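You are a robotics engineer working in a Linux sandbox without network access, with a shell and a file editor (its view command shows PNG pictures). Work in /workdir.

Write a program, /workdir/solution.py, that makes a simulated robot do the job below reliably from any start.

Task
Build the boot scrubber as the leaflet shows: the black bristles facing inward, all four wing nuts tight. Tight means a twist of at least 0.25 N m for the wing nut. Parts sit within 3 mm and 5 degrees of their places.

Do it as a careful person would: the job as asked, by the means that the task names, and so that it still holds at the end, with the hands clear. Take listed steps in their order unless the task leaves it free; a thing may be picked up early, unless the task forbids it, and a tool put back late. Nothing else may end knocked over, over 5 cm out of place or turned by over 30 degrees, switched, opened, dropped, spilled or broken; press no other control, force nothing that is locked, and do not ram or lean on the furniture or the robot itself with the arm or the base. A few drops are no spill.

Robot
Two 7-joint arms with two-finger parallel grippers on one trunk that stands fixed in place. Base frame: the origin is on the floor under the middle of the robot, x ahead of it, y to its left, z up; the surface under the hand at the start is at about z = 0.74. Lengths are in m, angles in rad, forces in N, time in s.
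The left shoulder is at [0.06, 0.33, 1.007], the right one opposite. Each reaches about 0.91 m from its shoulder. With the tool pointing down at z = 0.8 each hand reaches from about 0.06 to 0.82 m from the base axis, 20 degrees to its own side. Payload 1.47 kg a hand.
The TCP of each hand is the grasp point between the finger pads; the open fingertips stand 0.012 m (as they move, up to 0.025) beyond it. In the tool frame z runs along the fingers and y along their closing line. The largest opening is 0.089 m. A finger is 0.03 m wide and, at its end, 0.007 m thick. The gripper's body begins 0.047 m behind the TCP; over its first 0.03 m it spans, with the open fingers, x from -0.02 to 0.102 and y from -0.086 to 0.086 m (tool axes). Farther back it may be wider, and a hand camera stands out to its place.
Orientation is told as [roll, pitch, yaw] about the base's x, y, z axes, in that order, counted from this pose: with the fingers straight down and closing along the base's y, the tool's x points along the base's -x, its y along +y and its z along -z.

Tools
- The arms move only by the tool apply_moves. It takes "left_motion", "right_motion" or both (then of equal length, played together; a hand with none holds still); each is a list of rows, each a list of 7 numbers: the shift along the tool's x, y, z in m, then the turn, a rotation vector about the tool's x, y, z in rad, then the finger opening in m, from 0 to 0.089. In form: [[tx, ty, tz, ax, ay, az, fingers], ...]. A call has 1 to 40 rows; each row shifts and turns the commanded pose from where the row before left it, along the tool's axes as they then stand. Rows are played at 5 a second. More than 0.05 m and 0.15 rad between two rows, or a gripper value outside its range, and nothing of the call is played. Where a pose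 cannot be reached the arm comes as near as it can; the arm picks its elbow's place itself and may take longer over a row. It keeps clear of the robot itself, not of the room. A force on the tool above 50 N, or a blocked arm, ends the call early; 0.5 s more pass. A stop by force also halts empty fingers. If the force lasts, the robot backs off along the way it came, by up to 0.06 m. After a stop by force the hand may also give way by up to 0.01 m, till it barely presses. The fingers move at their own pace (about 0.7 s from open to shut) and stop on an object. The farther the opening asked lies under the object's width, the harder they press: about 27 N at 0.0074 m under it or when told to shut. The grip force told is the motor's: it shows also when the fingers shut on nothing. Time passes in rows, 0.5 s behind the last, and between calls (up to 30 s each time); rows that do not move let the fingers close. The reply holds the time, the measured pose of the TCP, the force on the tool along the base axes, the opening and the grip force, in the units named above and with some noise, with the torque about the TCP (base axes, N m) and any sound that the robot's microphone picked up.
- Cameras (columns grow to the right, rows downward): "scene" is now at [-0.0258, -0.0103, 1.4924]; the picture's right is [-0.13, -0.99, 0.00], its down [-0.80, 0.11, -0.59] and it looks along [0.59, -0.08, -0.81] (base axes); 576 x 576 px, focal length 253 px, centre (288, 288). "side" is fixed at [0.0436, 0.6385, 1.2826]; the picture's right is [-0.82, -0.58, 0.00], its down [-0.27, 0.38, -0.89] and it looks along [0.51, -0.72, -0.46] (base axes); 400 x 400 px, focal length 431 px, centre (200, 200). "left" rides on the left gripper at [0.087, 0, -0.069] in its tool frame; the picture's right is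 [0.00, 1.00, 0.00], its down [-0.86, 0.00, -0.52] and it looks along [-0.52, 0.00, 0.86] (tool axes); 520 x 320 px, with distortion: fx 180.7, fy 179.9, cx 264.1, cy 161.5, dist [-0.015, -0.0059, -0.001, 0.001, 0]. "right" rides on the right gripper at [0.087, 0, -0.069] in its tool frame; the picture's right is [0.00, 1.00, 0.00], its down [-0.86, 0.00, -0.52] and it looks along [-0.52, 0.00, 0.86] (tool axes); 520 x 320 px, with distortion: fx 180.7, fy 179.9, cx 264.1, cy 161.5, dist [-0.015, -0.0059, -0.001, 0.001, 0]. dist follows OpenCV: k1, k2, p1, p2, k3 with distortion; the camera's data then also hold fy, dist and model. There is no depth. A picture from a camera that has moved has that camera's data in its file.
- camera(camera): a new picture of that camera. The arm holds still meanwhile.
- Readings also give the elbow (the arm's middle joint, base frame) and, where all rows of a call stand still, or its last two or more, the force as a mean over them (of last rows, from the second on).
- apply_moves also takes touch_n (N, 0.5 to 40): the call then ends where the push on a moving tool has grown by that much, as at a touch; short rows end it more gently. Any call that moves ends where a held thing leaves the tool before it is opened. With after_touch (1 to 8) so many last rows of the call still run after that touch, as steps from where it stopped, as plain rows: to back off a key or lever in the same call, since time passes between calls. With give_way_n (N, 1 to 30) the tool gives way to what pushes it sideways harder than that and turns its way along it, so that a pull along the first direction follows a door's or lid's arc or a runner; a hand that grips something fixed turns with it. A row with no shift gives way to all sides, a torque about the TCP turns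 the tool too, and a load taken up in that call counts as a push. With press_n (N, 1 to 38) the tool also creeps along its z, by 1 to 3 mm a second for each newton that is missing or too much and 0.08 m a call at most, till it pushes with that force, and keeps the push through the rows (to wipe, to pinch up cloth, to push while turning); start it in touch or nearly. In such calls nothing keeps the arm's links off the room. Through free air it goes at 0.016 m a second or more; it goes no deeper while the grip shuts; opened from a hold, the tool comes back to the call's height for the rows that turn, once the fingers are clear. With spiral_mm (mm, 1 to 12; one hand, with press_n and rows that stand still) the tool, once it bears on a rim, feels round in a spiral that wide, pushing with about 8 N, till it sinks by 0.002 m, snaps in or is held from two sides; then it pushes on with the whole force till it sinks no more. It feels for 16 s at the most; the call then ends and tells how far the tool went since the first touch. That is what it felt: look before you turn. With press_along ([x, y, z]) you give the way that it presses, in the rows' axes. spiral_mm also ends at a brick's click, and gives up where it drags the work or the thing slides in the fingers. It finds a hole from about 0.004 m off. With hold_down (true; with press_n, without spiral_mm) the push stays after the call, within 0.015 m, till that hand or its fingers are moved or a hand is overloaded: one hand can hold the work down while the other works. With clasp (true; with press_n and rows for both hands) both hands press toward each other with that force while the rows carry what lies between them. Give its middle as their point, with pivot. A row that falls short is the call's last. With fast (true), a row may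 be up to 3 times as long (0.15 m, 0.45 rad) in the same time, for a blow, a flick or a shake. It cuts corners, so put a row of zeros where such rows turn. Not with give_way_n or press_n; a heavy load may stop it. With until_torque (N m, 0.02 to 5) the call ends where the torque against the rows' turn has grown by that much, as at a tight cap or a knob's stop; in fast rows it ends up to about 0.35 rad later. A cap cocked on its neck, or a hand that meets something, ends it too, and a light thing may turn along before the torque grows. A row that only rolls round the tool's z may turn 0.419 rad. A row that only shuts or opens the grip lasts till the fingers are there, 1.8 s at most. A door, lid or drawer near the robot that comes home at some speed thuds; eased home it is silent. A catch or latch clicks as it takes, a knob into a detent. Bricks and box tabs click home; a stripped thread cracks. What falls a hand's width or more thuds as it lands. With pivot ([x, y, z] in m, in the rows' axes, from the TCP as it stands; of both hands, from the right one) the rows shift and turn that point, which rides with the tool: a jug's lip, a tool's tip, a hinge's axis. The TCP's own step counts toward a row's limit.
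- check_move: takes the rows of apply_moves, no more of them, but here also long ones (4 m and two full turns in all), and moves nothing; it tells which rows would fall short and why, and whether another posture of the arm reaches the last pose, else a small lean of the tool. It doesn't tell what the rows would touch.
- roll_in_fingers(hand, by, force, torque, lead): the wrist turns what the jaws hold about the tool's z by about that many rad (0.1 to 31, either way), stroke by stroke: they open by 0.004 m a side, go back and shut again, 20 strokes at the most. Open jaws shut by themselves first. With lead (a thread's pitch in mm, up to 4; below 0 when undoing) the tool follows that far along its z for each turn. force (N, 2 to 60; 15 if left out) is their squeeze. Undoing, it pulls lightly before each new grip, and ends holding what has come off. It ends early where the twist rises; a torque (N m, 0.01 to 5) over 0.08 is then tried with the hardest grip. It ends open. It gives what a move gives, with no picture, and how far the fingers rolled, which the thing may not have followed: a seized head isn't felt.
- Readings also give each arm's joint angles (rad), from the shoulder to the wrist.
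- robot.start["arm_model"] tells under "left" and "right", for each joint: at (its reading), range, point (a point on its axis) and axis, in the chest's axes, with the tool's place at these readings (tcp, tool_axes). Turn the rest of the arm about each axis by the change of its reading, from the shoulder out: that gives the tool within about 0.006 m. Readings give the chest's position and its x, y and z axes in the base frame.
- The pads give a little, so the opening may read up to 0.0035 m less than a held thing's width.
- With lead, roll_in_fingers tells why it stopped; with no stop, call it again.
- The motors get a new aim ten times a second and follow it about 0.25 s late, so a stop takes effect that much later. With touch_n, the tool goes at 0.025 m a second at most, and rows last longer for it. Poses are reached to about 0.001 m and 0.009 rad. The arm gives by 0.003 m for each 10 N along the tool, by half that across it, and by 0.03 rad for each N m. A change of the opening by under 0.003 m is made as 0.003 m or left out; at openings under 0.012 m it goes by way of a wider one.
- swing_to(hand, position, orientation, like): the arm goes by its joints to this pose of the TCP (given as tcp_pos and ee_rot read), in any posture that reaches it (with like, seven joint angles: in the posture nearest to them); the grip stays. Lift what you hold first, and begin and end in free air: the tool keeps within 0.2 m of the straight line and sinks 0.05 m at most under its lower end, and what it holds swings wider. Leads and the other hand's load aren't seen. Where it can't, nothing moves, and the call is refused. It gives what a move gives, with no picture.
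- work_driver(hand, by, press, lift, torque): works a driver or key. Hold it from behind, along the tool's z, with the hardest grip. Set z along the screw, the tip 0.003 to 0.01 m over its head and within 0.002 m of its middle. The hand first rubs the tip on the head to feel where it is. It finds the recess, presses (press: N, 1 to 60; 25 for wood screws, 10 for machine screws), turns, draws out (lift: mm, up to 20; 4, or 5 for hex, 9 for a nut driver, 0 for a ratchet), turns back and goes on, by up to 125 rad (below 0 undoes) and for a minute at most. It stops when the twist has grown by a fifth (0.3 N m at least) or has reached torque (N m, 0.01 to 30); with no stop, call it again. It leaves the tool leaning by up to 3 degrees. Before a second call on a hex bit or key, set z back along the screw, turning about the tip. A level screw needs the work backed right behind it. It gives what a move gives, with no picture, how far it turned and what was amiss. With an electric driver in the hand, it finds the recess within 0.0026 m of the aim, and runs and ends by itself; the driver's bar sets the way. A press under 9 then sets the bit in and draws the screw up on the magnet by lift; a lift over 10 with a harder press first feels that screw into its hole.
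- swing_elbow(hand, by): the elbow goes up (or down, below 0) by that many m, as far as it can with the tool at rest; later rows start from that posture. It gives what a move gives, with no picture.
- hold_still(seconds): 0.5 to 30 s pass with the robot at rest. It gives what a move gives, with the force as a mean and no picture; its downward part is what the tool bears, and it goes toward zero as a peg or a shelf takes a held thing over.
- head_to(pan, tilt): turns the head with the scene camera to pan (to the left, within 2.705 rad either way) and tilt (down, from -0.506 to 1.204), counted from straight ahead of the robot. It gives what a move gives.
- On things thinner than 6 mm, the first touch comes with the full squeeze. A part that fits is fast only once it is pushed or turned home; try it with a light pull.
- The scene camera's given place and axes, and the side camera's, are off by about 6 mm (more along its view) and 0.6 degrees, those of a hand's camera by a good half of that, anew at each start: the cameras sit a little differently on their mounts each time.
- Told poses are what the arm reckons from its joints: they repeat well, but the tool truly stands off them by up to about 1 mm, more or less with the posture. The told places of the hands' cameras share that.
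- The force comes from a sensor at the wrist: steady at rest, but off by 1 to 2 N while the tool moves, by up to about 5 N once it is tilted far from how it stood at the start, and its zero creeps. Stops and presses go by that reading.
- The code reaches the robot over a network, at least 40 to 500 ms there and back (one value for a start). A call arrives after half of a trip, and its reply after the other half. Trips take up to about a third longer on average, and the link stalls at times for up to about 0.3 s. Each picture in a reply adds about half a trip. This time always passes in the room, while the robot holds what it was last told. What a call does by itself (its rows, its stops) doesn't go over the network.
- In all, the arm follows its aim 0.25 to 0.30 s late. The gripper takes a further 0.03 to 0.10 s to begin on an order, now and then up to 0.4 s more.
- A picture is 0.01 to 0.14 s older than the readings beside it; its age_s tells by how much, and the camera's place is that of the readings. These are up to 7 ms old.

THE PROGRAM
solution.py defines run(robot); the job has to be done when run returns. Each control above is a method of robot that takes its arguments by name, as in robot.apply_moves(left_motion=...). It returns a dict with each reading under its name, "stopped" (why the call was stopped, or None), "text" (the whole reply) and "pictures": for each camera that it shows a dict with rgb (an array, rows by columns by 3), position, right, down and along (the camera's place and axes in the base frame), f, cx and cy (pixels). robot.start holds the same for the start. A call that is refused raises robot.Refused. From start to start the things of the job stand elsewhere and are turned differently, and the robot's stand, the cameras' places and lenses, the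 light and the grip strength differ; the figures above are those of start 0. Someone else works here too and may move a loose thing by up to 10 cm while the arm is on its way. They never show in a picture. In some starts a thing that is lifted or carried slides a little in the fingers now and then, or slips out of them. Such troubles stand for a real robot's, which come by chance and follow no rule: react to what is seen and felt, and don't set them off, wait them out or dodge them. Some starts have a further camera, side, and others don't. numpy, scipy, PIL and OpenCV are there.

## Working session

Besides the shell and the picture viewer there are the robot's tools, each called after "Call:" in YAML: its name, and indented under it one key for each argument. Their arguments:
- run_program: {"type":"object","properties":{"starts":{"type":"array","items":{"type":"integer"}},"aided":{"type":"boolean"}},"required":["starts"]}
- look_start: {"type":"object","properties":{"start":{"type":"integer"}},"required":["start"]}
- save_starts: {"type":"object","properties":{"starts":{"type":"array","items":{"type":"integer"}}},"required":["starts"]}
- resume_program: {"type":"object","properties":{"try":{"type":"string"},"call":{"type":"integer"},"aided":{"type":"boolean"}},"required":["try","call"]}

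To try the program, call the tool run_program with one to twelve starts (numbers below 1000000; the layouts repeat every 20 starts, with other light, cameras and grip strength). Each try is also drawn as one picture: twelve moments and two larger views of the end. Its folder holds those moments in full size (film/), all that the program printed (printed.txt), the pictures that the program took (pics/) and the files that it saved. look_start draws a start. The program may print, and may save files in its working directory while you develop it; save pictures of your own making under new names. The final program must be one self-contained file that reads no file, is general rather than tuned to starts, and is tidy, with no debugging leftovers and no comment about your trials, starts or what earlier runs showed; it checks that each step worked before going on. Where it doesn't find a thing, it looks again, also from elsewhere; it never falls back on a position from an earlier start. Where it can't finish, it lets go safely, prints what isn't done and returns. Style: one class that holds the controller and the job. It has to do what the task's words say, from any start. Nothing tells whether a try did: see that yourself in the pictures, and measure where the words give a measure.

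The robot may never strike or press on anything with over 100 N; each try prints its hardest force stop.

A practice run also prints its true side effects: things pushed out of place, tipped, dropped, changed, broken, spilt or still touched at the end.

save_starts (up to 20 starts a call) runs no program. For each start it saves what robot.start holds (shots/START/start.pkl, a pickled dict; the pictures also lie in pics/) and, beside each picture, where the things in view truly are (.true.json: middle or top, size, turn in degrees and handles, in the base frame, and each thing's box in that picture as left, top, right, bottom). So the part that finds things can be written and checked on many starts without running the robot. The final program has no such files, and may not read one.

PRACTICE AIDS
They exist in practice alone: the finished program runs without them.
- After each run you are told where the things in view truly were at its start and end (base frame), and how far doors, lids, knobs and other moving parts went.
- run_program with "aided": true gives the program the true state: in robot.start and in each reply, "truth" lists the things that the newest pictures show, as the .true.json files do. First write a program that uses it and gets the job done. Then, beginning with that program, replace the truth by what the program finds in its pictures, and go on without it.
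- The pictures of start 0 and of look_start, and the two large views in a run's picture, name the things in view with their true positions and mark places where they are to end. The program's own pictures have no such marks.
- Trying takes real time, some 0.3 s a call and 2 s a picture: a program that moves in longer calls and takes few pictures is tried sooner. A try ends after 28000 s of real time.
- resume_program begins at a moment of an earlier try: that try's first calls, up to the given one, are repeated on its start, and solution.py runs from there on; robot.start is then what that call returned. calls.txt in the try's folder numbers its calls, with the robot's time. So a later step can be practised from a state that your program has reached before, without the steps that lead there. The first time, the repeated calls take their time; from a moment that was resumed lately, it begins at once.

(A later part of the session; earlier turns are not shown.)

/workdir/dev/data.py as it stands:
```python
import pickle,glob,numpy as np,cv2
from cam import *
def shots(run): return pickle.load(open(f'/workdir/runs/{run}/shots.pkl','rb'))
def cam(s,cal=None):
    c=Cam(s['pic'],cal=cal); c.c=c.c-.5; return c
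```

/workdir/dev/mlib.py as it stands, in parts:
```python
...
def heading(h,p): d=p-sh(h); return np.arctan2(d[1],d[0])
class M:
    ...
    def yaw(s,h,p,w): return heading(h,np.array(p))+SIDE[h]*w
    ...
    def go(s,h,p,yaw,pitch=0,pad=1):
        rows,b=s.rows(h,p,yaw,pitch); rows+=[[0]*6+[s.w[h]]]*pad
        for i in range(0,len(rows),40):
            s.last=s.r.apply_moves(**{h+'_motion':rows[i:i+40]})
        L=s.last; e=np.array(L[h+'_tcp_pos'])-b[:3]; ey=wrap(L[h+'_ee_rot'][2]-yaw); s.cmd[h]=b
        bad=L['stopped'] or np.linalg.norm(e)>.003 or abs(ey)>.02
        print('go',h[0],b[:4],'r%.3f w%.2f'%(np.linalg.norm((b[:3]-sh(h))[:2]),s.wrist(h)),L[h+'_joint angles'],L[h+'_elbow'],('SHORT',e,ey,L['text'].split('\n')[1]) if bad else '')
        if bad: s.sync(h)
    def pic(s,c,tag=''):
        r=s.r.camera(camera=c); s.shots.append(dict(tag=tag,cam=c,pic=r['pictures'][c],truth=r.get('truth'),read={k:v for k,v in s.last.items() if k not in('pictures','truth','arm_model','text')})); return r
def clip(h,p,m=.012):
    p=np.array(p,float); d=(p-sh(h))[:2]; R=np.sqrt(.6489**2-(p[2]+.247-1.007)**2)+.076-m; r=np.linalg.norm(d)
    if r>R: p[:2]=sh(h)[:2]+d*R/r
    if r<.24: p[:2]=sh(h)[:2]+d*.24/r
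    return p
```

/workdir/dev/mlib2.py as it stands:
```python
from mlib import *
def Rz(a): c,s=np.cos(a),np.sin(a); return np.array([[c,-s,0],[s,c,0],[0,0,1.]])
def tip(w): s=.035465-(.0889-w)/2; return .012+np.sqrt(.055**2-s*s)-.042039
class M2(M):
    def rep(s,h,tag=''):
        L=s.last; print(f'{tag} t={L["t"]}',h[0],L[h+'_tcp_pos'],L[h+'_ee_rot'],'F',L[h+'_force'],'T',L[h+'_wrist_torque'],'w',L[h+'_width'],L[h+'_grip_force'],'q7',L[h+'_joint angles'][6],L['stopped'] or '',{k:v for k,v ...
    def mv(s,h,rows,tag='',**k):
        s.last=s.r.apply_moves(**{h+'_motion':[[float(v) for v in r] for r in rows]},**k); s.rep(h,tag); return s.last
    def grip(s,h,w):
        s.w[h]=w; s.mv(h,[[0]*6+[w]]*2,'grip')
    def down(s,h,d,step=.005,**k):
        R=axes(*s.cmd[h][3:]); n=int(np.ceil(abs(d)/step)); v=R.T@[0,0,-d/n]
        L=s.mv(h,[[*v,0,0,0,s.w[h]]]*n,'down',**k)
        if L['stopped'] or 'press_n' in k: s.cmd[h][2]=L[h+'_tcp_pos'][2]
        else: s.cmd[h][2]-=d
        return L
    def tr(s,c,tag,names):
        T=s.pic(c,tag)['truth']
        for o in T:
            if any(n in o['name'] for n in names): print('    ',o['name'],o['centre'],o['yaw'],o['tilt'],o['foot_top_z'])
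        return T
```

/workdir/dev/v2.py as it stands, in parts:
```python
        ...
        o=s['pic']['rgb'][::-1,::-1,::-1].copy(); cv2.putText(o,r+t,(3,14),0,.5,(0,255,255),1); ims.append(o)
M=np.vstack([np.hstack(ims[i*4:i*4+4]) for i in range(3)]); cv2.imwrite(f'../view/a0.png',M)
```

View /workdir/runs/008_start4/film.png

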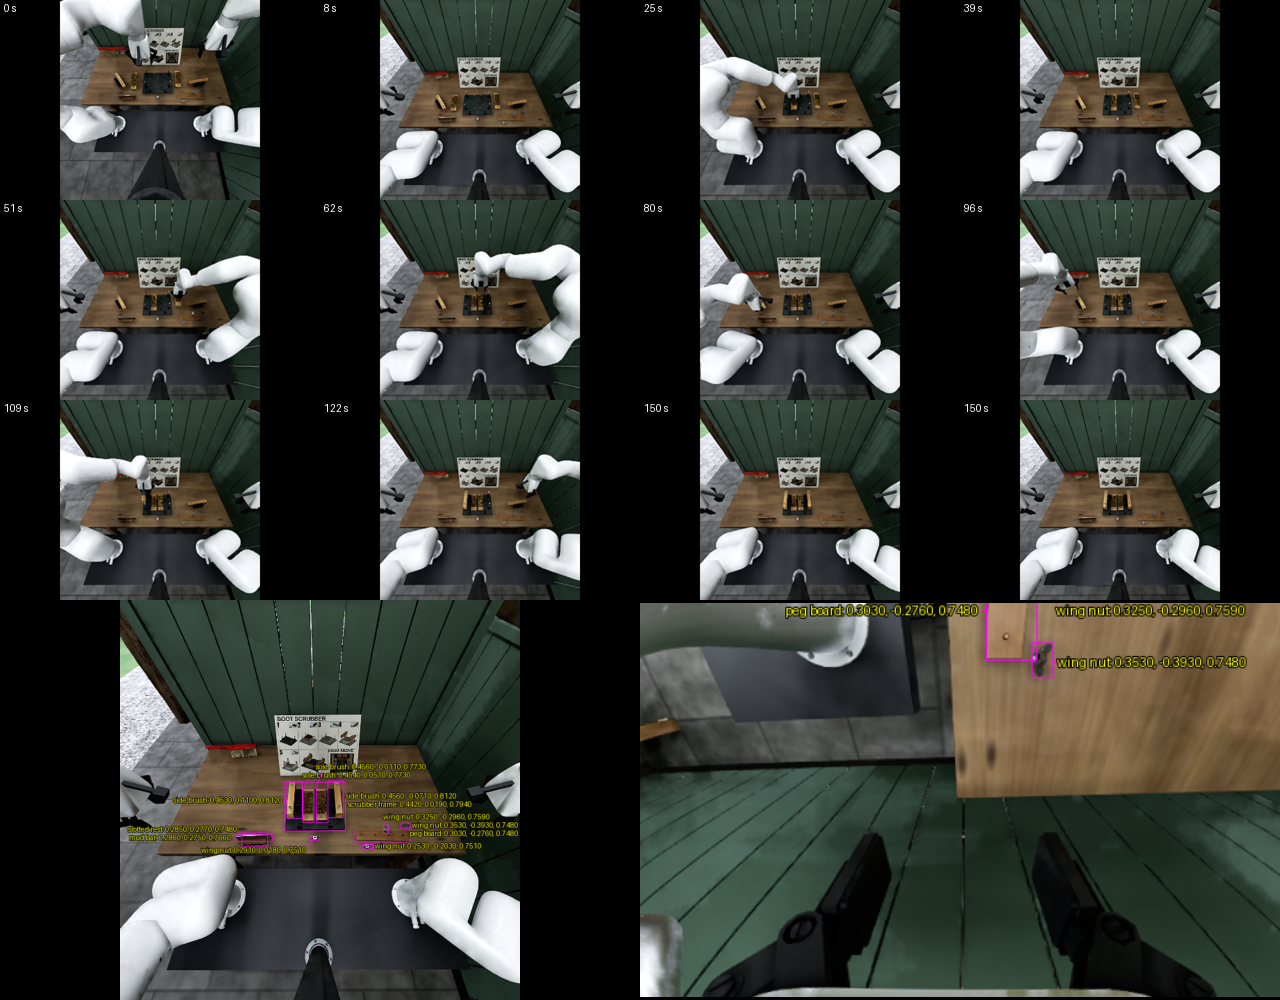

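```bash
cd /workdir; grep -v '^go' runs/008_start2/log.txt | cut -c1-190 | grep -v frame | sed -n '17,80p'; cd dev; cat > v3.py <<'E'
from data import *
import sys
S=shots(sys.argv[1]); ims=[]
for i,s in enumerate(S):
    if any(s['tag'].startswith(k) for k in sys.argv[3:]) and s['cam']!='scene':
        o=s['pic']['rgb'][::-1,::-1,::-1].copy(); cv2.putText(o,f"{i} {s['tag']} {s['cam']}",(3,14),0,.5,(0,255,255),1); ims.append(o)
c=int(sys.argv[2])
while len(ims)%c: ims.append(ims[0]*0)
cv2.imwrite('../view/a0.png',np.vstack([np.hstack(ims[i:i+c]) for i in range(0,len(ims),c)]))
E
python v3.py 008_start2 4 grip lift hover seat
```

```text
     sole brush [0.5, 0.105, 0.773] -98.0 0 [0.752, 0.794]
     sole brush [0.581, -0.16, 0.761] 80.0 0 [0.74, 0.782]
     sole brush [0.5, 0.105, 0.773] -98.0 0 [0.752, 0.794]
     sole brush [0.581, -0.16, 0.761] 80.0 0 [0.74, 0.782]
grip t=52.6 r [0.5808, -0.1603, 0.7703] [0.005, 0.005, 2.969] F [0.1, 0.4, -0.1] T [-0.09, -0.09, 0.01] w 0.0501 20.8 q7 0.454  {}
     sole brush [0.5, 0.105, 0.773] -98.0 0 [0.752, 0.794]
     sole brush [0.581, -0.16, 0.761] 80.0 0 [0.74, 0.782]
lifted t=54.2 r [0.5808, -0.1601, 0.8201] [0.005, 0.004, 2.969] F [0.0, 0.3, -1.4] T [-0.04, -0.01, 0.01] w 0.0501 21.1 q7 0.461  {}
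     sole brush [0.5, 0.105, 0.773] -98.0 0 [0.752, 0.794]
     sole brush [0.581, -0.16, 0.811] 80.0 0 [0.79, 0.832]
hover t=60.2 r [0.4931, 0.0459, 0.8183] [0.004, 0.003, 3.002] F [-5.1, -4.4, 20.6] T [-0.51, 0.23, 0.02] w 0.0324 4.5 q7 0.864  {}
     sole brush [0.5, 0.105, 0.773] -98.0 0 [0.752, 0.794]
     sole brush [0.507, 0.011, 0.773] 81.0 0 [0.752, 0.794]
down t=61.9 r [0.492, 0.0465, 0.8186] [0.002, 0.005, 3.002] F [-0.6, 1.0, 2.3] T [-0.02, 0.09, -0.03] w 0.0304 0.1 q7 0.866 stopped in row 3 (right hand): the force on the tool changed by as
  want z 0.7815777252401743
     sole brush [0.5, 0.105, 0.773] -98.0 0 [0.752, 0.794]
     sole brush [0.509, 0.014, 0.773] 79.0 0 [0.752, 0.794]
grip t=63.6 r [0.4912, 0.0448, 0.8178] [0.004, 0.003, 3.0] F [0.1, 0.5, 0.0] T [-0.07, 0.01, 0.02] w 0.0564 0.1 q7 0.866  {}
     sole brush [0.5, 0.105, 0.773] -98.0 0 [0.752, 0.794]
     sole brush [0.508, 0.008, 0.773] 83.0 0 [0.752, 0.794]
     mud bar [0.381, 0.401, 0.766] -97.0 0 [0.744, 0.789]
grip t=86.6 l [0.3808, 0.4012, 0.7976] [0.002, 0.0, -1.695] F [0.0, 0.0, 0.0] T [0.13, -0.09, -0.02] w 0.006 20.6 q7 1.138  {}
     mud bar [0.38, 0.402, 0.767] -97.0 0 [0.744, 0.789]
lifted t=88.3 l [0.381, 0.4007, 0.8482] [0.0, 0.0, -1.695] F [-0.2, -0.1, -3.0] T [0.0, -0.02, 0.0] w 0.006 20.5 q7 1.087  {}
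     mud bar [0.381, 0.401, 0.817] -97.0 0 [0.794, 0.839]
hover t=97.7 l [0.3844, 0.0903, 0.8376] [-0.002, -0.002, 1.433] F [-0.2, 0.1, -2.9] T [-0.01, -0.03, 0.0] w 0.006 20.9 q7 -1.073  {}
     mud bar [0.385, 0.091, 0.807] 82.0 0 [0.784, 0.829]
down t=100.7 l [0.3861, 0.0902, 0.8054] [-0.005, 0.005, 1.429] F [0.8, -0.4, -2.3] T [0.02, -0.06, -0.06] w 0.006 20.8 q7 -1.035 stopped in row 8 (left hand): the force on the tool changed b
  want z 0.8026343918373463
     mud bar [0.386, 0.09, 0.775] 82.0 0 [0.752, 0.797]
grip t=102.5 l [0.385, 0.0901, 0.8056] [-0.006, -0.003, 1.427] F [-0.2, -0.1, 0.0] T [0.01, -0.03, 0.0] w 0.03 0.0 q7 -1.023  {}
     mud bar [0.386, 0.091, 0.774] 82.0 0 [0.752, 0.797]
     side brush [0.554, 0.439, 0.76] 49.0 0 [0.74, 0.78]
     side brush [0.443, -0.392, 0.76] 2.0 0 [0.74, 0.78]
grip t=118.2 l [0.5532, 0.438, 0.7772] [-0.002, -0.002, -0.715] F [-0.1, -0.1, 0.0] T [0.08, 0.07, 0.0] w 0.056 21.4 q7 2.288  {}
     side brush [0.553, 0.438, 0.76] 49.0 0 [0.74, 0.78]
     side brush [0.443, -0.392, 0.76] 2.0 0 [0.74, 0.78]
lifted t=119.9 l [0.5535, 0.4386, 0.8272] [-0.002, -0.002, -0.715] F [-0.3, 0.1, -1.6] T [-0.01, -0.04, 0.0] w 0.056 20.7 q7 2.262  {}
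     side brush [0.554, 0.438, 0.81] 49.0 0 [0.79, 0.83]
     side brush [0.443, -0.392, 0.76] 2.0 0 [0.74, 0.78]
hover t=128.1 l [0.507, 0.1634, 0.8917] [-0.002, 0.002, 3.005] F [-0.2, -0.1, -1.6] T [0.0, -0.03, 0.01] w 0.056 20.6 q7 0.278  {}
     side brush [0.506, 0.164, 0.875] -98.0 0 [0.854, 0.895]
     side brush [0.443, -0.392, 0.76] 2.0 0 [0.74, 0.78]
down t=130.6 l [0.5085, 0.1636, 0.8689] [-0.002, 0.005, 3.004] F [1.8, 0.3, 0.1] T [-0.04, -0.28, -0.05] w 0.056 21.1 q7 0.314 stopped in row 7 (left hand): the force on the tool changed by 
  want z 0.8265694273641429
     side brush [0.507, 0.164, 0.852] -98.0 0 [0.832, 0.872]
     side brush [0.443, -0.392, 0.76] 2.0 0 [0.74, 0.78]
grip t=132.2 l [0.5073, 0.1637, 0.8688] [-0.004, 0.005, 3.004] F [-0.2, 0.1, 0.1] T [-0.01, -0.03, 0.01] w 0.0744 0.0 q7 0.314  {}
     side brush [0.508, 0.165, 0.812] -98.0 0 [0.792, 0.832]
     side brush [0.443, -0.392, 0.76] 2.0 0 [0.74, 0.78]
     side brush [0.508, 0.165, 0.812] -98.0 0 [0.792, 0.832]
     side brush [0.443, -0.392, 0.76] 2.0 0 [0.74, 0.78]
grip t=153.7 r [0.4432, -0.3919, 0.776] [0.0, 0.0, 1.608] F [-1.2, 0.5, 0.8] T [-0.05, 0.0, -0.01] w 0.056 21.3 q7 1.344  {}
     side brush [0.508, 0.165, 0.812] -98.0 0 [0.792, 0.832]
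     side brush [0.443, -0.392, 0.76] 2.0 0 [0.74, 0.78]
lifted t=155.4 r [0.4435, -0.392, 0.8265] [-0.002, 0.0, 1.606] F [-0.2, 0.2, -1.8] T [-0.04, -0.04, 0.0] w 0.056 21.0 q7 1.381  {}
     side brush [0.508, 0.165, 0.812] -98.0 0 [0.792, 0.832]
     side brush [0.443, -0.392, 0.81] 2.0 0 [0.79, 0.831]
hover t=161.8 r [0.4839, -0.0142, 0.8913] [0.002, 0.0, 2.995] F [-0.2, 0.2, -1.9] T [-0.03, -0.02, 0.0] w 0.056 21.1 q7 0.845  {}
     side brush [0.508, 0.165, 0.812] -98.0 0 [0.792, 0.832]
     side brush [0.483, -0.014, 0.875] 81.0 1 [0.855, 0.896]
down t=163.7 r [0.4843, -0.0137, 0.8836] [0.004, 0.0, 2.993] F [-0.7, -0.1, 0.3] T [-0.11, 0.11, 0.03] w 0.056 20.9 q7 0.848 stopped in row 4 (right hand): the force on the tool changed by a
  want z 0.8265694273641429
     side brush [0.508, 0.165, 0.812] -98.0 0 [0.792, 0.832]
```

View /workdir/view/a0.png

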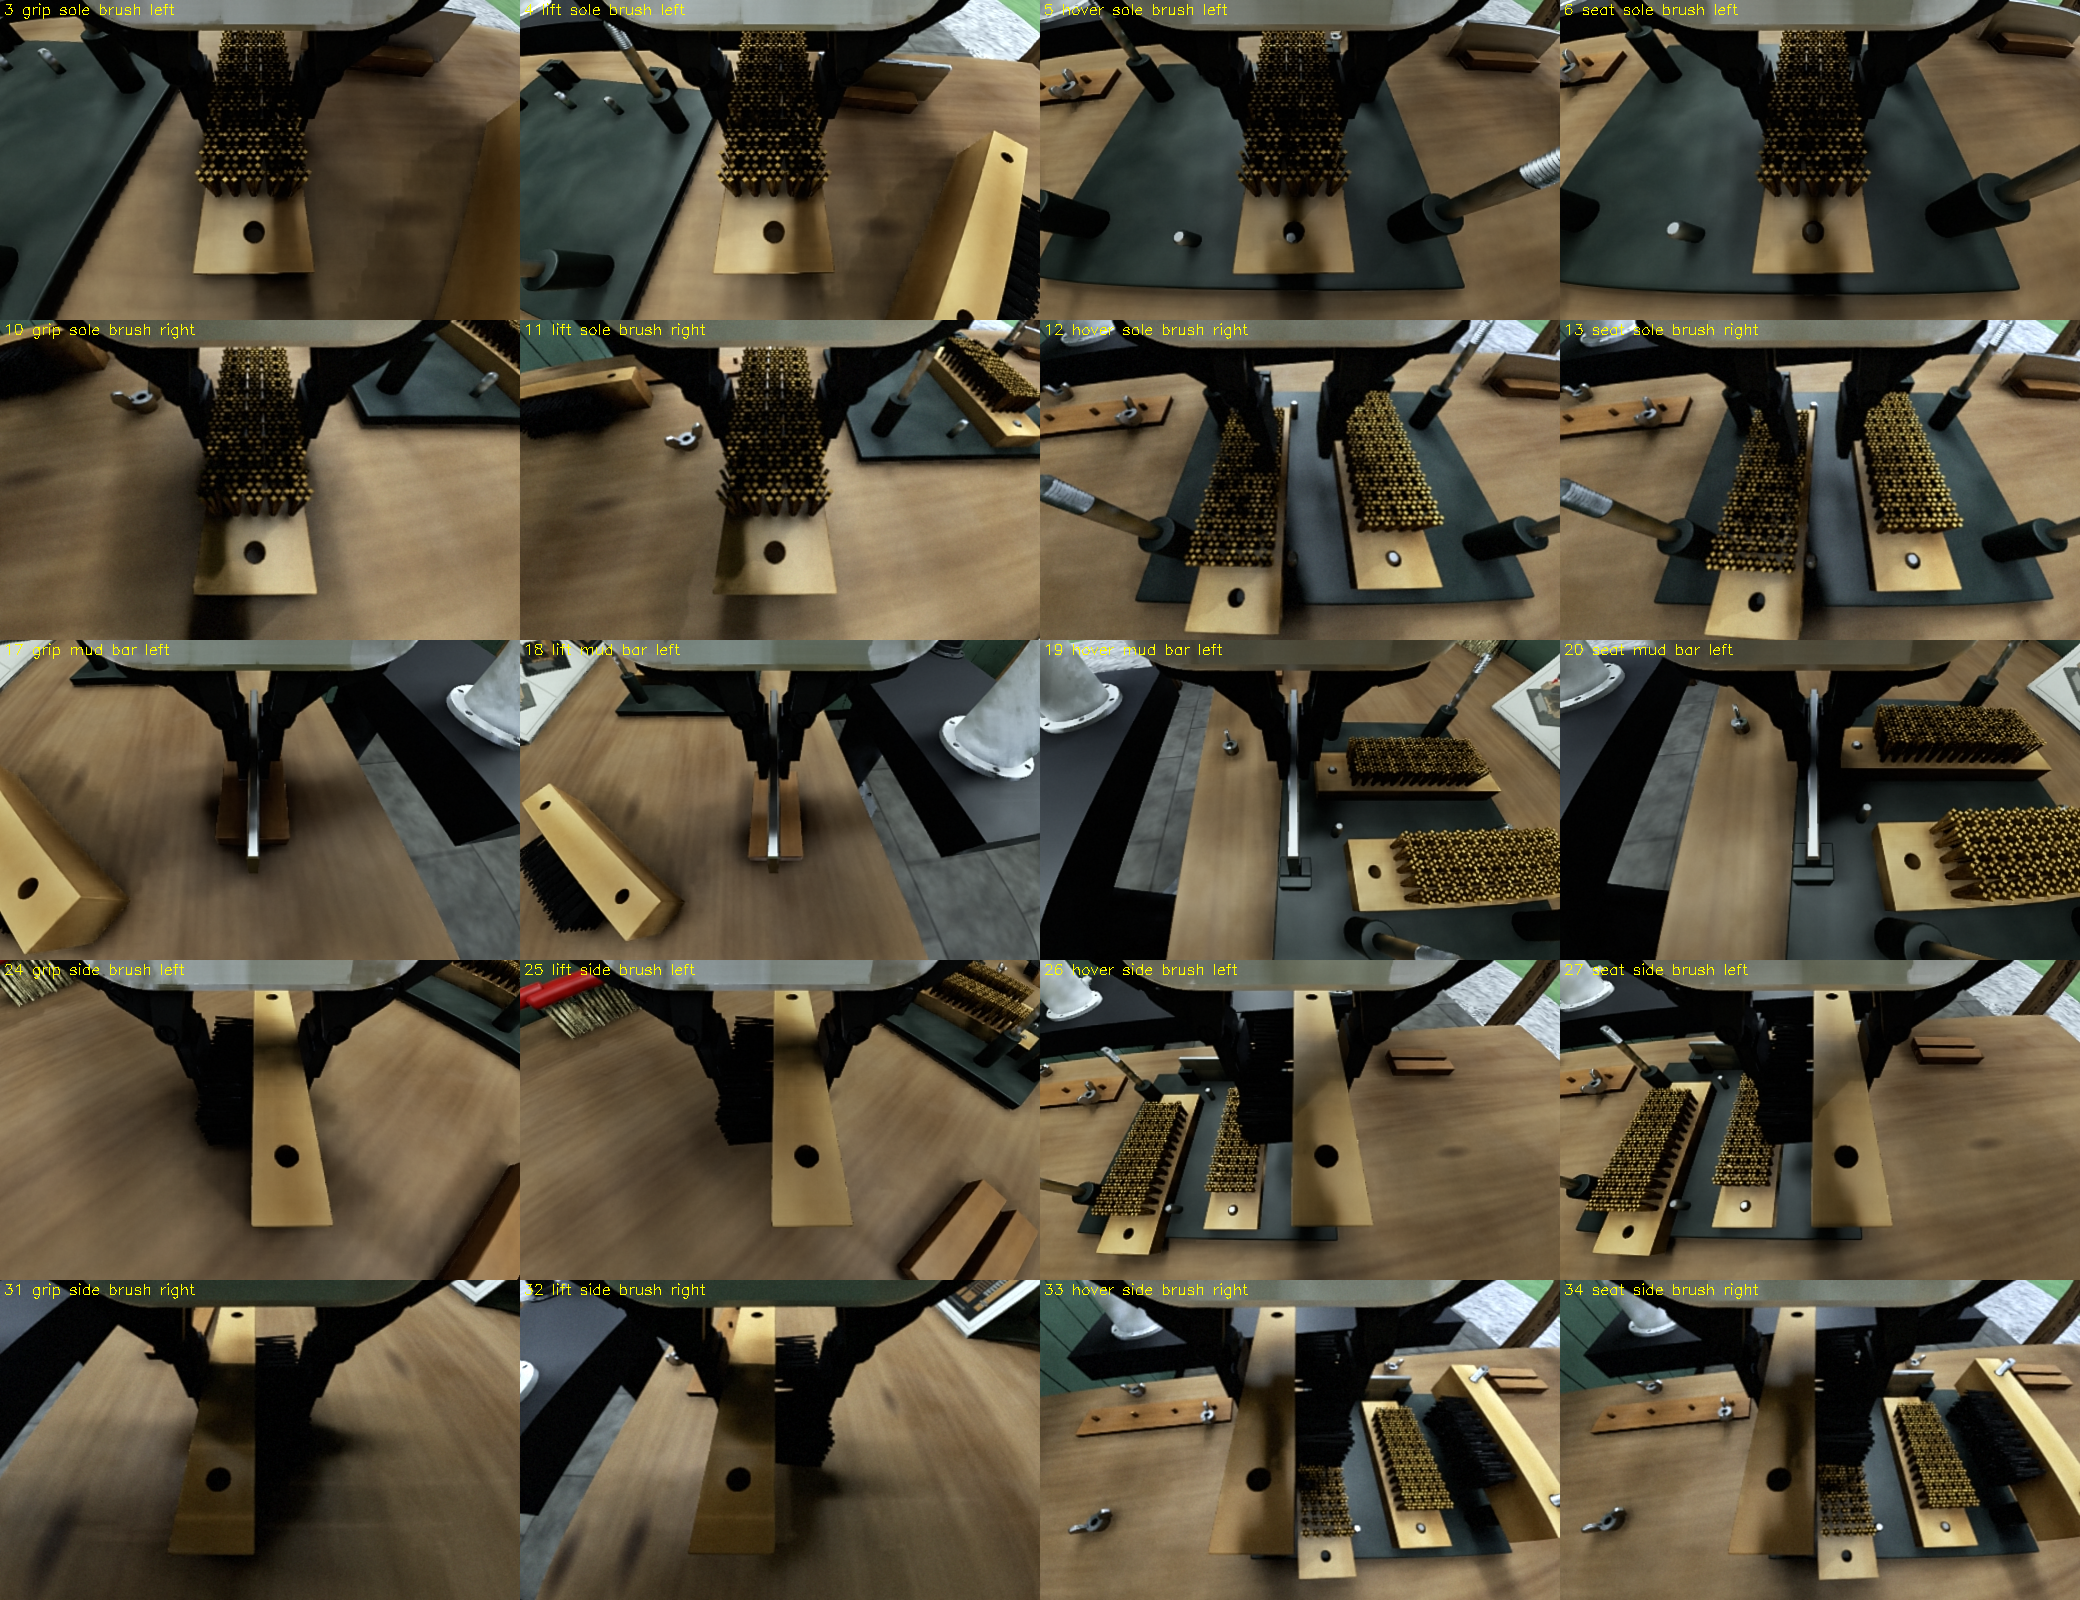

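```bash
cd /workdir; sed -n '28,42p' runs/008_start2/calls.txt | cut -c1-330; echo; grep -n 'left the\|thud' runs/008_start*/calls.txt | cut -c1-300; ls runs/008_start2 runs/008_start2/film; grep '^go' runs/008_start2/log.txt | sed -n '11,18p' | cut -c1-150
```

```text
28 50.7 s apply_moves
29 50.9 s camera
30 52.6 s apply_moves
31 52.8 s camera
32 54.2 s apply_moves
33 54.5 s camera
34 56.1 s apply_moves
35 58.3 s apply_moves
36 60.2 s apply_moves
37 60.4 s camera
38 61.9 s apply_moves
39 62.1 s camera
40 63.6 s apply_moves
41 65.3 s apply_moves
42 65.5 s camera

runs/008_start2:
calls.txt
film
film.png
log.txt
pics
printed.txt
shots.pkl
solution.py

runs/008_start2/film:
00_0s.png
01_8s.png
02_25s.png
03_41s.png
04_53s.png
05_75s.png
06_87s.png
07_113s.png
08_127s.png
09_141s.png
10_176s.png
11_176s.png
go l [0.4997 0.106  0.95   3.002 ] r0.493 w3.47 [0.056, 0.098, 0.431, 1.988, -0.047, 1.063, 0.368] [0.134, 0.3041, 1.2941] 
go l [0.24   0.48   1.05   1.5947] r0.234 w0.90 [-0.005, -0.977, -0.41, 2.466, -0.337, 1.607, -1.806] [-0.1559, 0.3504, 1.211] 
go r [ 0.581  -0.16    0.95    2.9671] r0.548 w3.63 [0.41, 0.278, -0.105, 1.745, 0.026, 1.124, 0.473] [0.1821, -0.2829, 1.2741] 
go r [ 0.581  -0.16    0.87    2.9671] r0.548 w3.63 [0.403, 0.363, -0.096, 1.866, 0.037, 0.915, 0.466] [0.202, -0.2751, 1.2621] 
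go r [ 0.581  -0.16    0.7716  2.9671] r0.548 w3.63 [0.391, 0.536, -0.079, 1.92, 0.056, 0.688, 0.452] [0.2419, -0.26, 1.2322] 
go r [ 0.581  -0.16    0.8216  2.9671] r0.548 w3.63 [0.396, 0.44, -0.086, 1.904, 0.044, 0.799, 0.461] [0.221, -0.2679, 1.2502] 
go r [ 0.581  -0.16    0.93    2.9671] r0.548 w3.63 [0.398, 0.291, -0.089, 1.782, 0.023, 1.068, 0.475] [0.1859, -0.282, 1.2731] 
go r [ 0.4911  0.0446  0.93   -3.2812] r0.571 w4.00 [0.716, 0.367, 0.003, 1.677, -0.007, 1.098, 0.862] [0.176, -0.229, 1.262] ('SHORT', array([-0.0016
```

```bash
cd /workdir; python - <<'E'
s=open('dev/mlib.py').read()
s=s.replace("('SHORT',e,ey,L['text'].split('\\n')[1])","('SHORT',e,round(ey,3),L['stopped'],L['t'])")
open('dev/mlib.py','w').write(s)
E
cat > solution.py <<'E'
import sys; sys.path.insert(0,'/workdir/dev')
from mlib2 import *
def run(robot):
    sys.stdout=open('log.txt','w'); x=M2(robot)
    try: job(x,robot)
    finally: pickle.dump(x.shots,open('shots.pkl','wb')); sys.stdout.flush()
def job(x,robot):
    def park(h):
        p=[.24,.48*SIDE[h],1.05]; x.go(h,p,x.yaw(h,p,.9))
    for h in('left','right') if robot.start['left_tcp_pos'][1]>0 else('right','left'): park(h)
    x.last=robot.head_to(pan=0,tilt=.95)
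    T=x.pic('scene','scene')['truth']
    f=[o for o in T if o['name']=='scrubber frame'][0]; fy=np.radians(f['yaw']); F=np.array(f['centre'])+Rz(fy)@[0,.0125,0]
    def W(a,b): return (F+Rz(fy)@[a,b,0])[:2]
    def wv(h,p,y): return (SIDE[h]*(y-heading(h,np.array([*p[:2],0]))))%(2*np.pi)
    def near(T,name,p): return min([o for o in T if o['name']==name],key=lambda o:np.linalg.norm(np.array(o['centre'])-p),default=None)
    def carry(h,o,tgt,tyaws,name,zg,zt,wo,wc,wrel,zh,zc):
        c=np.array(o['centre']); oy=np.radians(o['yaw'])+(np.pi/2 if 'brush' in name else 0)
        _,fl,ty=min((abs(wv(h,c,oy+fl)-3)+abs(wv(h,tgt,ty+fl)-3),fl,ty) for fl in(0,np.pi) for ty in tyaws)
        y=oy+fl; ty=ty+fl; x.w[h]=wo
        x.go(h,clip(h,[c[0],c[1],.95]),y); x.go(h,clip(h,[c[0],c[1],.87]),y); o2=near(x.pic(h,'pre '+name)['truth'],name,c)
        if np.linalg.norm(np.array(o2['centre'])-c)>.003:
            print('EV moved',name,o['centre'],o['yaw'],o2['centre'],o2['yaw']); y+=np.radians(o2['yaw']-o['yaw']); c=np.array(o2['centre']); x.go(h,[c[0],c[1],.87],y)
        x.go(h,[c[0],c[1],zg],y); x.grip(h,wc); dz=c[2]-x.last[h+'_tcp_pos'][2]
        def chk(tag):
            L=x.last; p=np.array(L[h+'_tcp_pos']); q=near(x.pic(h,tag+' '+name)['truth'],name,p)
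            if q:
                e=(np.array(q['centre'])-p-[0,0,dz])@Rz(L[h+'_ee_rot'][2])*1e3
                if np.linalg.norm(e)>2 or q['tilt']>1: print('EV slid',name,tag,e.round(0),q['tilt'],L['t'],L[h+'_width'])
            if L[h+'_width']<.003 or L['stopped']:
                print('EV stop',name,tag,L['stopped'],L[h+'_width'],p,L['t']); robot.hold_still(seconds=1.5); x.pic(h,'lost '+name); x.go(h,clip(h,[p[0],p[1],.97]),x.cmd[h][3]); q=near(x.pic(h,'lost2 '+name)['truth'],name,p); print('EV   lies',q); x.w[h]=.089; park(h); x.pic('scene','lost '+name); return True
        x.go(h,clip(h,[c[0],c[1],zc],.003),y)
        if chk('lift'): return
        x.go(h,clip(h,[*tgt,zc],.003),ty)
        if chk('carry'): return
        x.go(h,[*tgt,zh],ty,pad=2)
        if chk('hover'): return
        x.down(h,zh-zt+.003,touch_n=12); print('  want z',zt); x.tr(h,'seat '+name,[name]); x.grip(h,wrel); x.go(h,[*tgt,.9],ty); x.tr(h,'done '+name,[name])
        x.go(h,clip(h,[*tgt,.95]),ty)
    ends=sorted([-1,1],key=lambda s:-W(s*.1,0)[1]+1e-3*s)
    for o,s,h in zip(sorted([o for o in T if o['name']=='sole brush'],key=lambda o:-o['centre'][1]),ends,SIDE):
        zg=.743+tip(.05); carry(h,o,W(s*.031,0),[fy+np.pi/2,fy-np.pi/2],'sole brush',zg,zg+.012,.075,0,.056,zg+.045,zg+.125); park(h)
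    o=[o for o in T if o['name']=='mud bar'][0]; zg=.760+tip(.006)
    carry('left',o,W(0,-.1105),[fy,fy+np.pi],'mud bar',zg,zg+.008,.04,0,.014,zg+.045,zg+.12)
    for o,s,h in zip(sorted([o for o in T if o['name']=='side brush'],key=lambda o:-o['centre'][1]),ends,SIDE):
        zg=.746+tip(.056); carry(h,o,W(s*.090,0),[fy+np.pi/2+(np.pi if s>0 else 0)],'side brush',zg,zg+.052,.085,0,.07,zg+.12,zg+.125); park(h)
    x.tr('scene','scene2',['brush','bar','frame'])
E
```

```text
(no output)
```

Call:
run_program:
  starts: [2,4,1,3,5,8,12,13,14,16]
  aided: true

```text
start 2: the program ran to its end; ended at 169 s after 94 calls; force stops 0; side effects: none; picture: runs/009_start2/film.png
truly, at the start (base frame, m): scrubber frame middle [0.483, 0.077, 0.794], turned -98.0 degrees; sole brush middle [0.481, 0.286, 0.761], turned -89.0 degrees; side brush middle [0.554, 0.439, 0.76], turned 49.0 degrees; sole brush middle [0.581, -0.16, 0.761], turned 80.0 degrees; side brush middle [0.443, -0.392, 0.76], turned 2.0 degrees; mud bar middle [0.381, 0.401, 0.766], turned -97.0 degrees; wing nut middle [0.517, -0.245, 0.751], turned -62.0 degrees; wing nut middle [0.315, 0.19, 0.751], turned -80.0 degrees; wing nut middle [0.305, -0.263, 0.751], turned -96.0 degrees; wing nut middle [0.388, -0.13, 0.759], turned -176.0 degrees; peg board middle [0.365, -0.214, 0.748], turned -92.0 degrees; slotted rest middle [0.381, 0.401, 0.748], turned -97.0 degrees
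truly, at the end (base frame, m): scrubber frame middle [0.483, 0.077, 0.794], turned -98.0 degrees; sole brush middle [0.5, 0.106, 0.773], turned -98.0 degrees; side brush middle [0.509, 0.165, 0.812], turned -98.0 degrees; sole brush middle [0.491, 0.044, 0.773], turned 81.0 degrees; side brush middle [0.481, -0.013, 0.851], turned 82.0 degrees; mud bar middle [0.386, 0.09, 0.788], turned 82.0 degrees; wing nut middle [0.517, -0.245, 0.751], turned -62.0 degrees; wing nut middle [0.315, 0.19, 0.751], turned -80.0 degrees; wing nut middle [0.305, -0.263, 0.751], turned -96.0 degrees; wing nut middle [0.388, -0.13, 0.759], turned -176.0 degrees; slotted rest middle [0.378, 0.402, 0.748], turned -97.0 degrees; peg board middle [0.365, -0.214, 0.748], turned -92.0 degrees

start 4: the program ran to its end; ended at 126 s after 86 calls; force stops 0; side effects: none; picture: runs/009_start4/film.png
truly, at the start (base frame, m): scrubber frame middle [0.442, 0.019, 0.794], turned -89.0 degrees; sole brush middle [0.458, 0.239, 0.761], turned -88.0 degrees; side brush middle [0.445, 0.377, 0.76], turned 126.0 degrees; sole brush middle [0.481, -0.171, 0.761], turned -92.0 degrees; side brush middle [0.429, -0.357, 0.76], turned -168.0 degrees; mud bar middle [0.287, 0.277, 0.766], turned -87.0 degrees; wing nut middle [0.325, -0.296, 0.759], turned 173.0 degrees; wing nut middle [0.291, 0.018, 0.751], turned -78.0 degrees; wing nut middle [0.253, -0.203, 0.751], turned -78.0 degrees; wing nut middle [0.353, -0.393, 0.748], turned 77.0 degrees; slotted rest middle [0.287, 0.277, 0.748], turned -87.0 degrees; peg board middle [0.303, -0.276, 0.748], turned -92.0 degrees
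truly, at the end (base frame, m): scrubber frame middle [0.442, 0.019, 0.794], turned -89.0 degrees; sole brush middle [0.456, 0.239, 0.761], turned -86.0 degrees; side brush middle [0.453, 0.11, 0.812], turned -89.0 degrees; sole brush middle [0.456, -0.011, 0.773], turned -89.0 degrees; side brush middle [0.431, -0.356, 0.76], turned -167.0 degrees; mud bar middle [0.345, 0.017, 0.774], turned -89.0 degrees; wing nut middle [0.325, -0.296, 0.759], turned 173.0 degrees; wing nut middle [0.291, 0.018, 0.751], turned -78.0 degrees; wing nut middle [0.253, -0.203, 0.751], turned -78.0 degrees; wing nut middle [0.353, -0.393, 0.748], turned 77.0 degrees; slotted rest middle [0.286, 0.277, 0.748], turned -87.0 degrees; peg board middle [0.303, -0.276, 0.748], turned -92.0 degrees

start 1: the program ran to its end; ended at 156 s after 95 calls; force stops 0; side effects: none; picture: runs/009_start1/film.png
truly, at the start (base frame, m): scrubber frame middle [0.516, -0.056, 0.794], turned -12.0 degrees; sole brush middle [0.617, 0.173, 0.761], turned 117.0 degrees; side brush middle [0.467, 0.322, 0.76], turned 108.0 degrees; sole brush middle [0.591, -0.245, 0.761], turned -91.0 degrees; side brush middle [0.522, -0.352, 0.76], turned -91.0 degrees; mud bar middle [0.322, 0.187, 0.766], turned -89.0 degrees; wing nut middle [0.31, -0.023, 0.751], turned 127.0 degrees; wing nut middle [0.318, -0.157, 0.751], turned -102.0 degrees; wing nut middle [0.383, -0.519, 0.751], turned 151.0 degrees; wing nut middle [0.521, -0.439, 0.751], turned 178.0 degrees; slotted rest middle [0.322, 0.187, 0.748], turned -89.0 degrees; peg board middle [0.349, -0.355, 0.748], turned -90.0 degrees
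truly, at the end (base frame, m): scrubber frame middle [0.516, -0.056, 0.794], turned -12.0 degrees; sole brush middle [0.487, -0.038, 0.773], turned -12.0 degrees; side brush middle [0.428, -0.025, 0.812], turned -12.0 degrees; sole brush middle [0.548, -0.05, 0.773], turned -12.0 degrees; side brush middle [0.608, -0.062, 0.812], turned 168.0 degrees; mud bar middle [0.495, -0.153, 0.789], turned -12.0 degrees; wing nut middle [0.31, -0.023, 0.751], turned 127.0 degrees; wing nut middle [0.318, -0.157, 0.751], turned -102.0 degrees; wing nut middle [0.383, -0.519, 0.751], turned 151.0 degrees; wing nut middle [0.521, -0.439, 0.751], turned 178.0 degrees; peg board middle [0.349, -0.355, 0.748], turned -90.0 degrees; slotted rest middle [0.321, 0.187, 0.748], turned -89.0 degrees

start 3: the program ran to its end; ended at 157 s after 90 calls; force stops 0; side effects: none; picture: runs/009_start3/film.png
truly, at the start (base frame, m): scrubber frame middle [0.45, 0.029, 0.794], turned -81.0 degrees; sole brush middle [0.432, 0.269, 0.761], turned -93.0 degrees; side brush middle [0.563, 0.384, 0.76], turned 70.0 degrees; sole brush middle [0.449, -0.191, 0.761], turned -87.0 degrees; side brush middle [0.531, -0.319, 0.76], turned -131.0 degrees; mud bar middle [0.282, 0.321, 0.766], turned -99.0 degrees; wing nut middle [0.27, -0.007, 0.751], turned -146.0 degrees; wing nut middle [0.299, -0.225, 0.759], turned 0.0 degrees; wing nut middle [0.255, -0.168, 0.751], turned 83.0 degrees; wing nut middle [0.373, -0.349, 0.751], turned 66.0 degrees; peg board middle [0.299, -0.255, 0.748], turned -90.0 degrees; slotted rest middle [0.282, 0.321, 0.748], turned -99.0 degrees; scrubber leaflet middle [0.745, 0.061, 0.873], turned -80.0 degrees
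truly, at the end (base frame, m): scrubber frame middle [0.45, 0.029, 0.794], turned -81.0 degrees; sole brush middle [0.457, 0.062, 0.773], turned -81.0 degrees; side brush middle [0.563, 0.388, 0.76], turned 70.0 degrees; sole brush middle [0.467, 0.0, 0.773], turned -81.0 degrees; side brush middle [0.473, -0.057, 0.86], turned 99.0 degrees; mud bar middle [0.353, 0.014, 0.774], turned -81.0 degrees; wing nut middle [0.27, -0.007, 0.751], turned -146.0 degrees; wing nut middle [0.299, -0.225, 0.759], turned 0.0 degrees; wing nut middle [0.255, -0.168, 0.751], turned 83.0 degrees; wing nut middle [0.373, -0.349, 0.751], turned 66.0 degrees; slotted rest middle [0.284, 0.321, 0.748], turned -99.0 degrees; peg board middle [0.299, -0.255, 0.748], turned -90.0 degrees

start 5: the program ran to its end; ended at 183 s after 94 calls; force stops 0; side effects: none; picture: runs/009_start5/film.png
truly, at the start (base frame, m): scrubber frame middle [0.434, 0.049, 0.794], turned -90.0 degrees; sole brush middle [0.375, 0.295, 0.761], turned 4.0 degrees; side brush middle [0.527, 0.371, 0.76], turned -54.0 degrees; sole brush middle [0.485, -0.134, 0.761], turned -88.0 degrees; side brush middle [0.45, -0.26, 0.76], turned 84.0 degrees; mud bar middle [0.285, 0.328, 0.766], turned -99.0 degrees; wing nut middle [0.41, -0.436, 0.751], turned -64.0 degrees; wing nut middle [0.447, -0.341, 0.751], turned -139.0 degrees; wing nut middle [0.264, -0.102, 0.751], turned -74.0 degrees; wing nut middle [0.377, -0.363, 0.751], turned 0.0 degrees; peg board middle [0.299, -0.255, 0.748], turned -90.0 degrees; slotted rest middle [0.285, 0.328, 0.748], turned -99.0 degrees
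truly, at the end (base frame, m): scrubber frame middle [0.434, 0.049, 0.794], turned -90.0 degrees; sole brush middle [0.446, 0.081, 0.773], turned 90.0 degrees; side brush middle [0.447, 0.141, 0.812], turned -90.0 degrees; sole brush middle [0.447, 0.018, 0.773], turned -90.0 degrees; side brush middle [0.446, -0.041, 0.812], turned 90.0 degrees; mud bar middle [0.337, 0.048, 0.774], turned 90.0 degrees; wing nut middle [0.41, -0.436, 0.751], turned -64.0 degrees; wing nut middle [0.447, -0.341, 0.751], turned -139.0 degrees; wing nut middle [0.264, -0.102, 0.751], turned -74.0 degrees; wing nut middle [0.377, -0.363, 0.751], turned 0.0 degrees; slotted rest middle [0.285, 0.328, 0.748], turned -99.0 degrees; peg board middle [0.299, -0.255, 0.748], turned -90.0 degrees

start 8: the program ran to its end; ended at 163 s after 92 calls; force stops 0; side effects: none; picture: runs/009_start8/film.png
truly, at the start (base frame, m): scrubber frame middle [0.423, 0.005, 0.794], turned 173.0 degrees; sole brush middle [0.453, 0.194, 0.761], turned -85.0 degrees; side brush middle [0.503, 0.362, 0.76], turned 30.0 degrees; sole brush middle [0.477, -0.187, 0.761], turned -94.0 degrees; side brush middle [0.411, -0.392, 0.76], turned -8.0 degrees; mud bar middle [0.296, 0.286, 0.766], turned -80.0 degrees; wing nut middle [0.333, -0.45, 0.751], turned -177.0 degrees; wing nut middle [0.513, -0.264, 0.751], turned 51.0 degrees; wing nut middle [0.256, -0.472, 0.751], turned -84.0 degrees; wing nut middle [0.291, -0.203, 0.759], turned -20.0 degrees; peg board middle [0.294, -0.284, 0.748], turned -76.0 degrees; scrubber leaflet middle [0.699, -0.008, 0.873], turned -92.0 degrees; slotted rest middle [0.296, 0.286, 0.748], turned -80.0 degrees
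truly, at the end (base frame, m): scrubber frame middle [0.423, 0.005, 0.794], turned 173.0 degrees; sole brush middle [0.39, -0.004, 0.773], turned 173.0 degrees; side brush middle [0.332, 0.003, 0.812], turned -7.0 degrees; sole brush middle [0.452, -0.011, 0.773], turned -7.0 degrees; side brush middle [0.513, -0.019, 0.812], turned 173.0 degrees; mud bar middle [0.43, 0.148, 0.743], turned -12.0 degrees; wing nut middle [0.333, -0.45, 0.751], turned -177.0 degrees; wing nut middle [0.513, -0.264, 0.751], turned 51.0 degrees; wing nut middle [0.256, -0.472, 0.751], turned -84.0 degrees; wing nut middle [0.291, -0.203, 0.759], turned -20.0 degrees; slotted rest middle [0.293, 0.285, 0.748], turned -80.0 degrees; peg board middle [0.294, -0.284, 0.748], turned -76.0 degrees

start 12: the program ran to its end; ended at 156 s after 94 calls; force stops 0; side effects: none; picture: runs/009_start12/film.png
truly, at the start (base frame, m): scrubber frame middle [0.479, -0.041, 0.794], turned -180.0 degrees; sole brush middle [0.518, 0.17, 0.761], turned 122.0 degrees; side brush middle [0.459, 0.335, 0.76], turned -54.0 degrees; sole brush middle [0.539, -0.211, 0.761], turned 98.0 degrees; side brush middle [0.501, -0.422, 0.76], turned -27.0 degrees; mud bar middle [0.365, 0.16, 0.766], turned -98.0 degrees; wing nut middle [0.346, -0.488, 0.751], turned 7.0 degrees; wing nut middle [0.378, -0.528, 0.751], turned 3.0 degrees; wing nut middle [0.509, -0.284, 0.751], turned 4.0 degrees; wing nut middle [0.312, -0.378, 0.759], turned -34.0 degrees; peg board middle [0.293, -0.33, 0.748], turned -82.0 degrees; scrubber leaflet middle [0.749, -0.065, 0.873], turned -92.0 degrees; slotted rest middle [0.365, 0.16, 0.748], turned -98.0 degrees
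truly, at the end (base frame, m): scrubber frame middle [0.479, -0.041, 0.794], turned -180.0 degrees; sole brush middle [0.511, -0.053, 0.773], turned 0.0 degrees; side brush middle [0.569, -0.054, 0.812], turned -180.0 degrees; sole brush middle [0.449, -0.054, 0.773], turned -180.0 degrees; side brush middle [0.414, -0.13, 0.8], turned -8.0 degrees; mud bar middle [0.479, 0.056, 0.774], turned 0.0 degrees; wing nut middle [0.346, -0.488, 0.751], turned 7.0 degrees; wing nut middle [0.378, -0.528, 0.751], turned 3.0 degrees; wing nut middle [0.509, -0.284, 0.751], turned 4.0 degrees; wing nut middle [0.312, -0.378, 0.759], turned -34.0 degrees; peg board middle [0.293, -0.33, 0.748], turned -82.0 degrees

start 13: the program ran to its end; ended at 145 s after 90 calls; force stops 0; side effects: none; picture: runs/009_start13/film.png
truly, at the start (base frame, m): scrubber frame middle [0.411, 0.08, 0.794], turned -89.0 degrees; sole brush middle [0.477, 0.322, 0.761], turned -130.0 degrees; side brush middle [0.504, 0.465, 0.76], turned -95.0 degrees; sole brush middle [0.588, 0.083, 0.761], turned -1.0 degrees; side brush middle [0.512, -0.189, 0.76], turned -85.0 degrees; mud bar middle [0.341, 0.336, 0.766], turned -95.0 degrees; wing nut middle [0.368, -0.232, 0.759], turned 114.0 degrees; wing nut middle [0.526, -0.309, 0.751], turned -172.0 degrees; wing nut middle [0.481, -0.256, 0.751], turned 166.0 degrees; wing nut middle [0.411, -0.391, 0.751], turned 100.0 degrees; peg board middle [0.357, -0.199, 0.748], turned -93.0 degrees; slotted rest middle [0.341, 0.336, 0.748], turned -95.0 degrees; scrubber leaflet middle [0.779, 0.064, 0.873], turned -100.0 degrees
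truly, at the end (base frame, m): scrubber frame middle [0.411, 0.08, 0.794], turned -89.0 degrees; sole brush middle [0.476, 0.316, 0.761], turned -129.0 degrees; side brush middle [0.422, 0.171, 0.812], turned -89.0 degrees; sole brush middle [0.424, 0.048, 0.773], turned -89.0 degrees; side brush middle [0.425, -0.011, 0.812], turned 91.0 degrees; mud bar middle [0.313, 0.078, 0.774], turned -89.0 degrees; wing nut middle [0.368, -0.232, 0.759], turned 114.0 degrees; wing nut middle [0.526, -0.309, 0.751], turned -172.0 degrees; wing nut middle [0.481, -0.256, 0.751], turned 166.0 degrees; wing nut middle [0.411, -0.391, 0.751], turned 100.0 degrees; slotted rest middle [0.34, 0.336, 0.748], turned -95.0 degrees; peg board middle [0.357, -0.199, 0.748], turned -93.0 degrees

start 14: the program ran to its end; ended at 186 s after 91 calls; force stops 1, the hardest at 50 N; side effects: none; picture: runs/009_start14/film.png
truly, at the start (base frame, m): scrubber frame middle [0.405, -0.081, 0.794], turned -91.0 degrees; sole brush middle [0.482, 0.127, 0.761], turned 102.0 degrees; side brush middle [0.478, 0.264, 0.76], turned -59.0 degrees; sole brush middle [0.431, -0.309, 0.761], turned -88.0 degrees; side brush middle [0.449, -0.471, 0.76], turned 171.0 degrees; mud bar middle [0.278, 0.214, 0.766], turned -94.0 degrees; wing nut middle [0.285, -0.519, 0.751], turned 165.0 degrees; wing nut middle [0.245, -0.217, 0.751], turned 62.0 degrees; wing nut middle [0.248, -0.385, 0.751], turned 108.0 degrees; wing nut middle [0.298, -0.298, 0.759], turned 79.0 degrees; peg board middle [0.299, -0.355, 0.748], turned -90.0 degrees; scrubber leaflet middle [0.777, -0.034, 0.873], turned -88.0 degrees; slotted rest middle [0.278, 0.214, 0.748], turned -94.0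 degrees
truly, at the end (base frame, m): scrubber frame middle [0.405, -0.081, 0.794], turned -91.0 degrees; sole brush middle [0.419, -0.05, 0.773], turned 89.0 degrees; side brush middle [0.42, 0.009, 0.812], turned -91.0 degrees; sole brush middle [0.417, -0.112, 0.773], turned -91.0 degrees; side brush middle [0.443, -0.484, 0.76], turned 171.0 degrees; mud bar middle [0.308, -0.079, 0.774], turned -91.0 degrees; wing nut middle [0.285, -0.519, 0.751], turned 165.0 degrees; wing nut middle [0.245, -0.217, 0.751], turned 62.0 degrees; wing nut middle [0.248, -0.385, 0.751], turned 108.0 degrees; wing nut middle [0.298, -0.298, 0.759], turned 79.0 degrees; peg board middle [0.299, -0.355, 0.748], turned -90.0 degrees; slotted rest middle [0.276, 0.214, 0.748], turned -94.0 degrees

start 16: the program ran to its end; ended at 152 s after 94 calls; force stops 0; side effects: none; picture: runs/009_start16/film.png
truly, at the start (base frame, m): scrubber frame middle [0.501, 0.034, 0.794], turned -97.0 degrees; sole brush middle [0.499, 0.23, 0.761], turned -93.0 degrees; side brush middle [0.635, 0.372, 0.76], turned -20.0 degrees; sole brush middle [0.539, -0.18, 0.761], turned -79.0 degrees; side brush middle [0.597, -0.273, 0.76], turned -90.0 degrees; mud bar middle [0.327, 0.313, 0.766], turned -94.0 degrees; wing nut middle [0.571, -0.345, 0.751], turned 53.0 degrees; wing nut middle [0.501, -0.436, 0.751], turned -63.0 degrees; wing nut middle [0.364, -0.34, 0.759], turned -49.0 degrees; wing nut middle [0.327, -0.428, 0.751], turned -123.0 degrees; peg board middle [0.365, -0.271, 0.748], turned -90.0 degrees; slotted rest middle [0.327, 0.313, 0.748], turned -94.0 degrees
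truly, at the end (base frame, m): scrubber frame middle [0.501, 0.034, 0.794], turned -97.0 degrees; sole brush middle [0.517, 0.064, 0.773], turned -96.0 degrees; side brush middle [0.524, 0.124, 0.812], turned -97.0 degrees; sole brush middle [0.51, 0.002, 0.773], turned -97.0 degrees; side brush middle [0.503, -0.056, 0.851], turned 83.0 degrees; mud bar middle [0.347, 0.049, 0.743], turned -96.0 degrees; wing nut middle [0.571, -0.345, 0.751], turned 53.0 degrees; wing nut middle [0.501, -0.436, 0.751], turned -63.0 degrees; wing nut middle [0.364, -0.34, 0.759], turned -49.0 degrees; wing nut middle [0.327, -0.428, 0.751], turned -123.0 degrees; slotted rest middle [0.327, 0.313, 0.748], turned -94.0 degrees; peg board middle [0.365, -0.271, 0.748], turned -90.0 degrees
```

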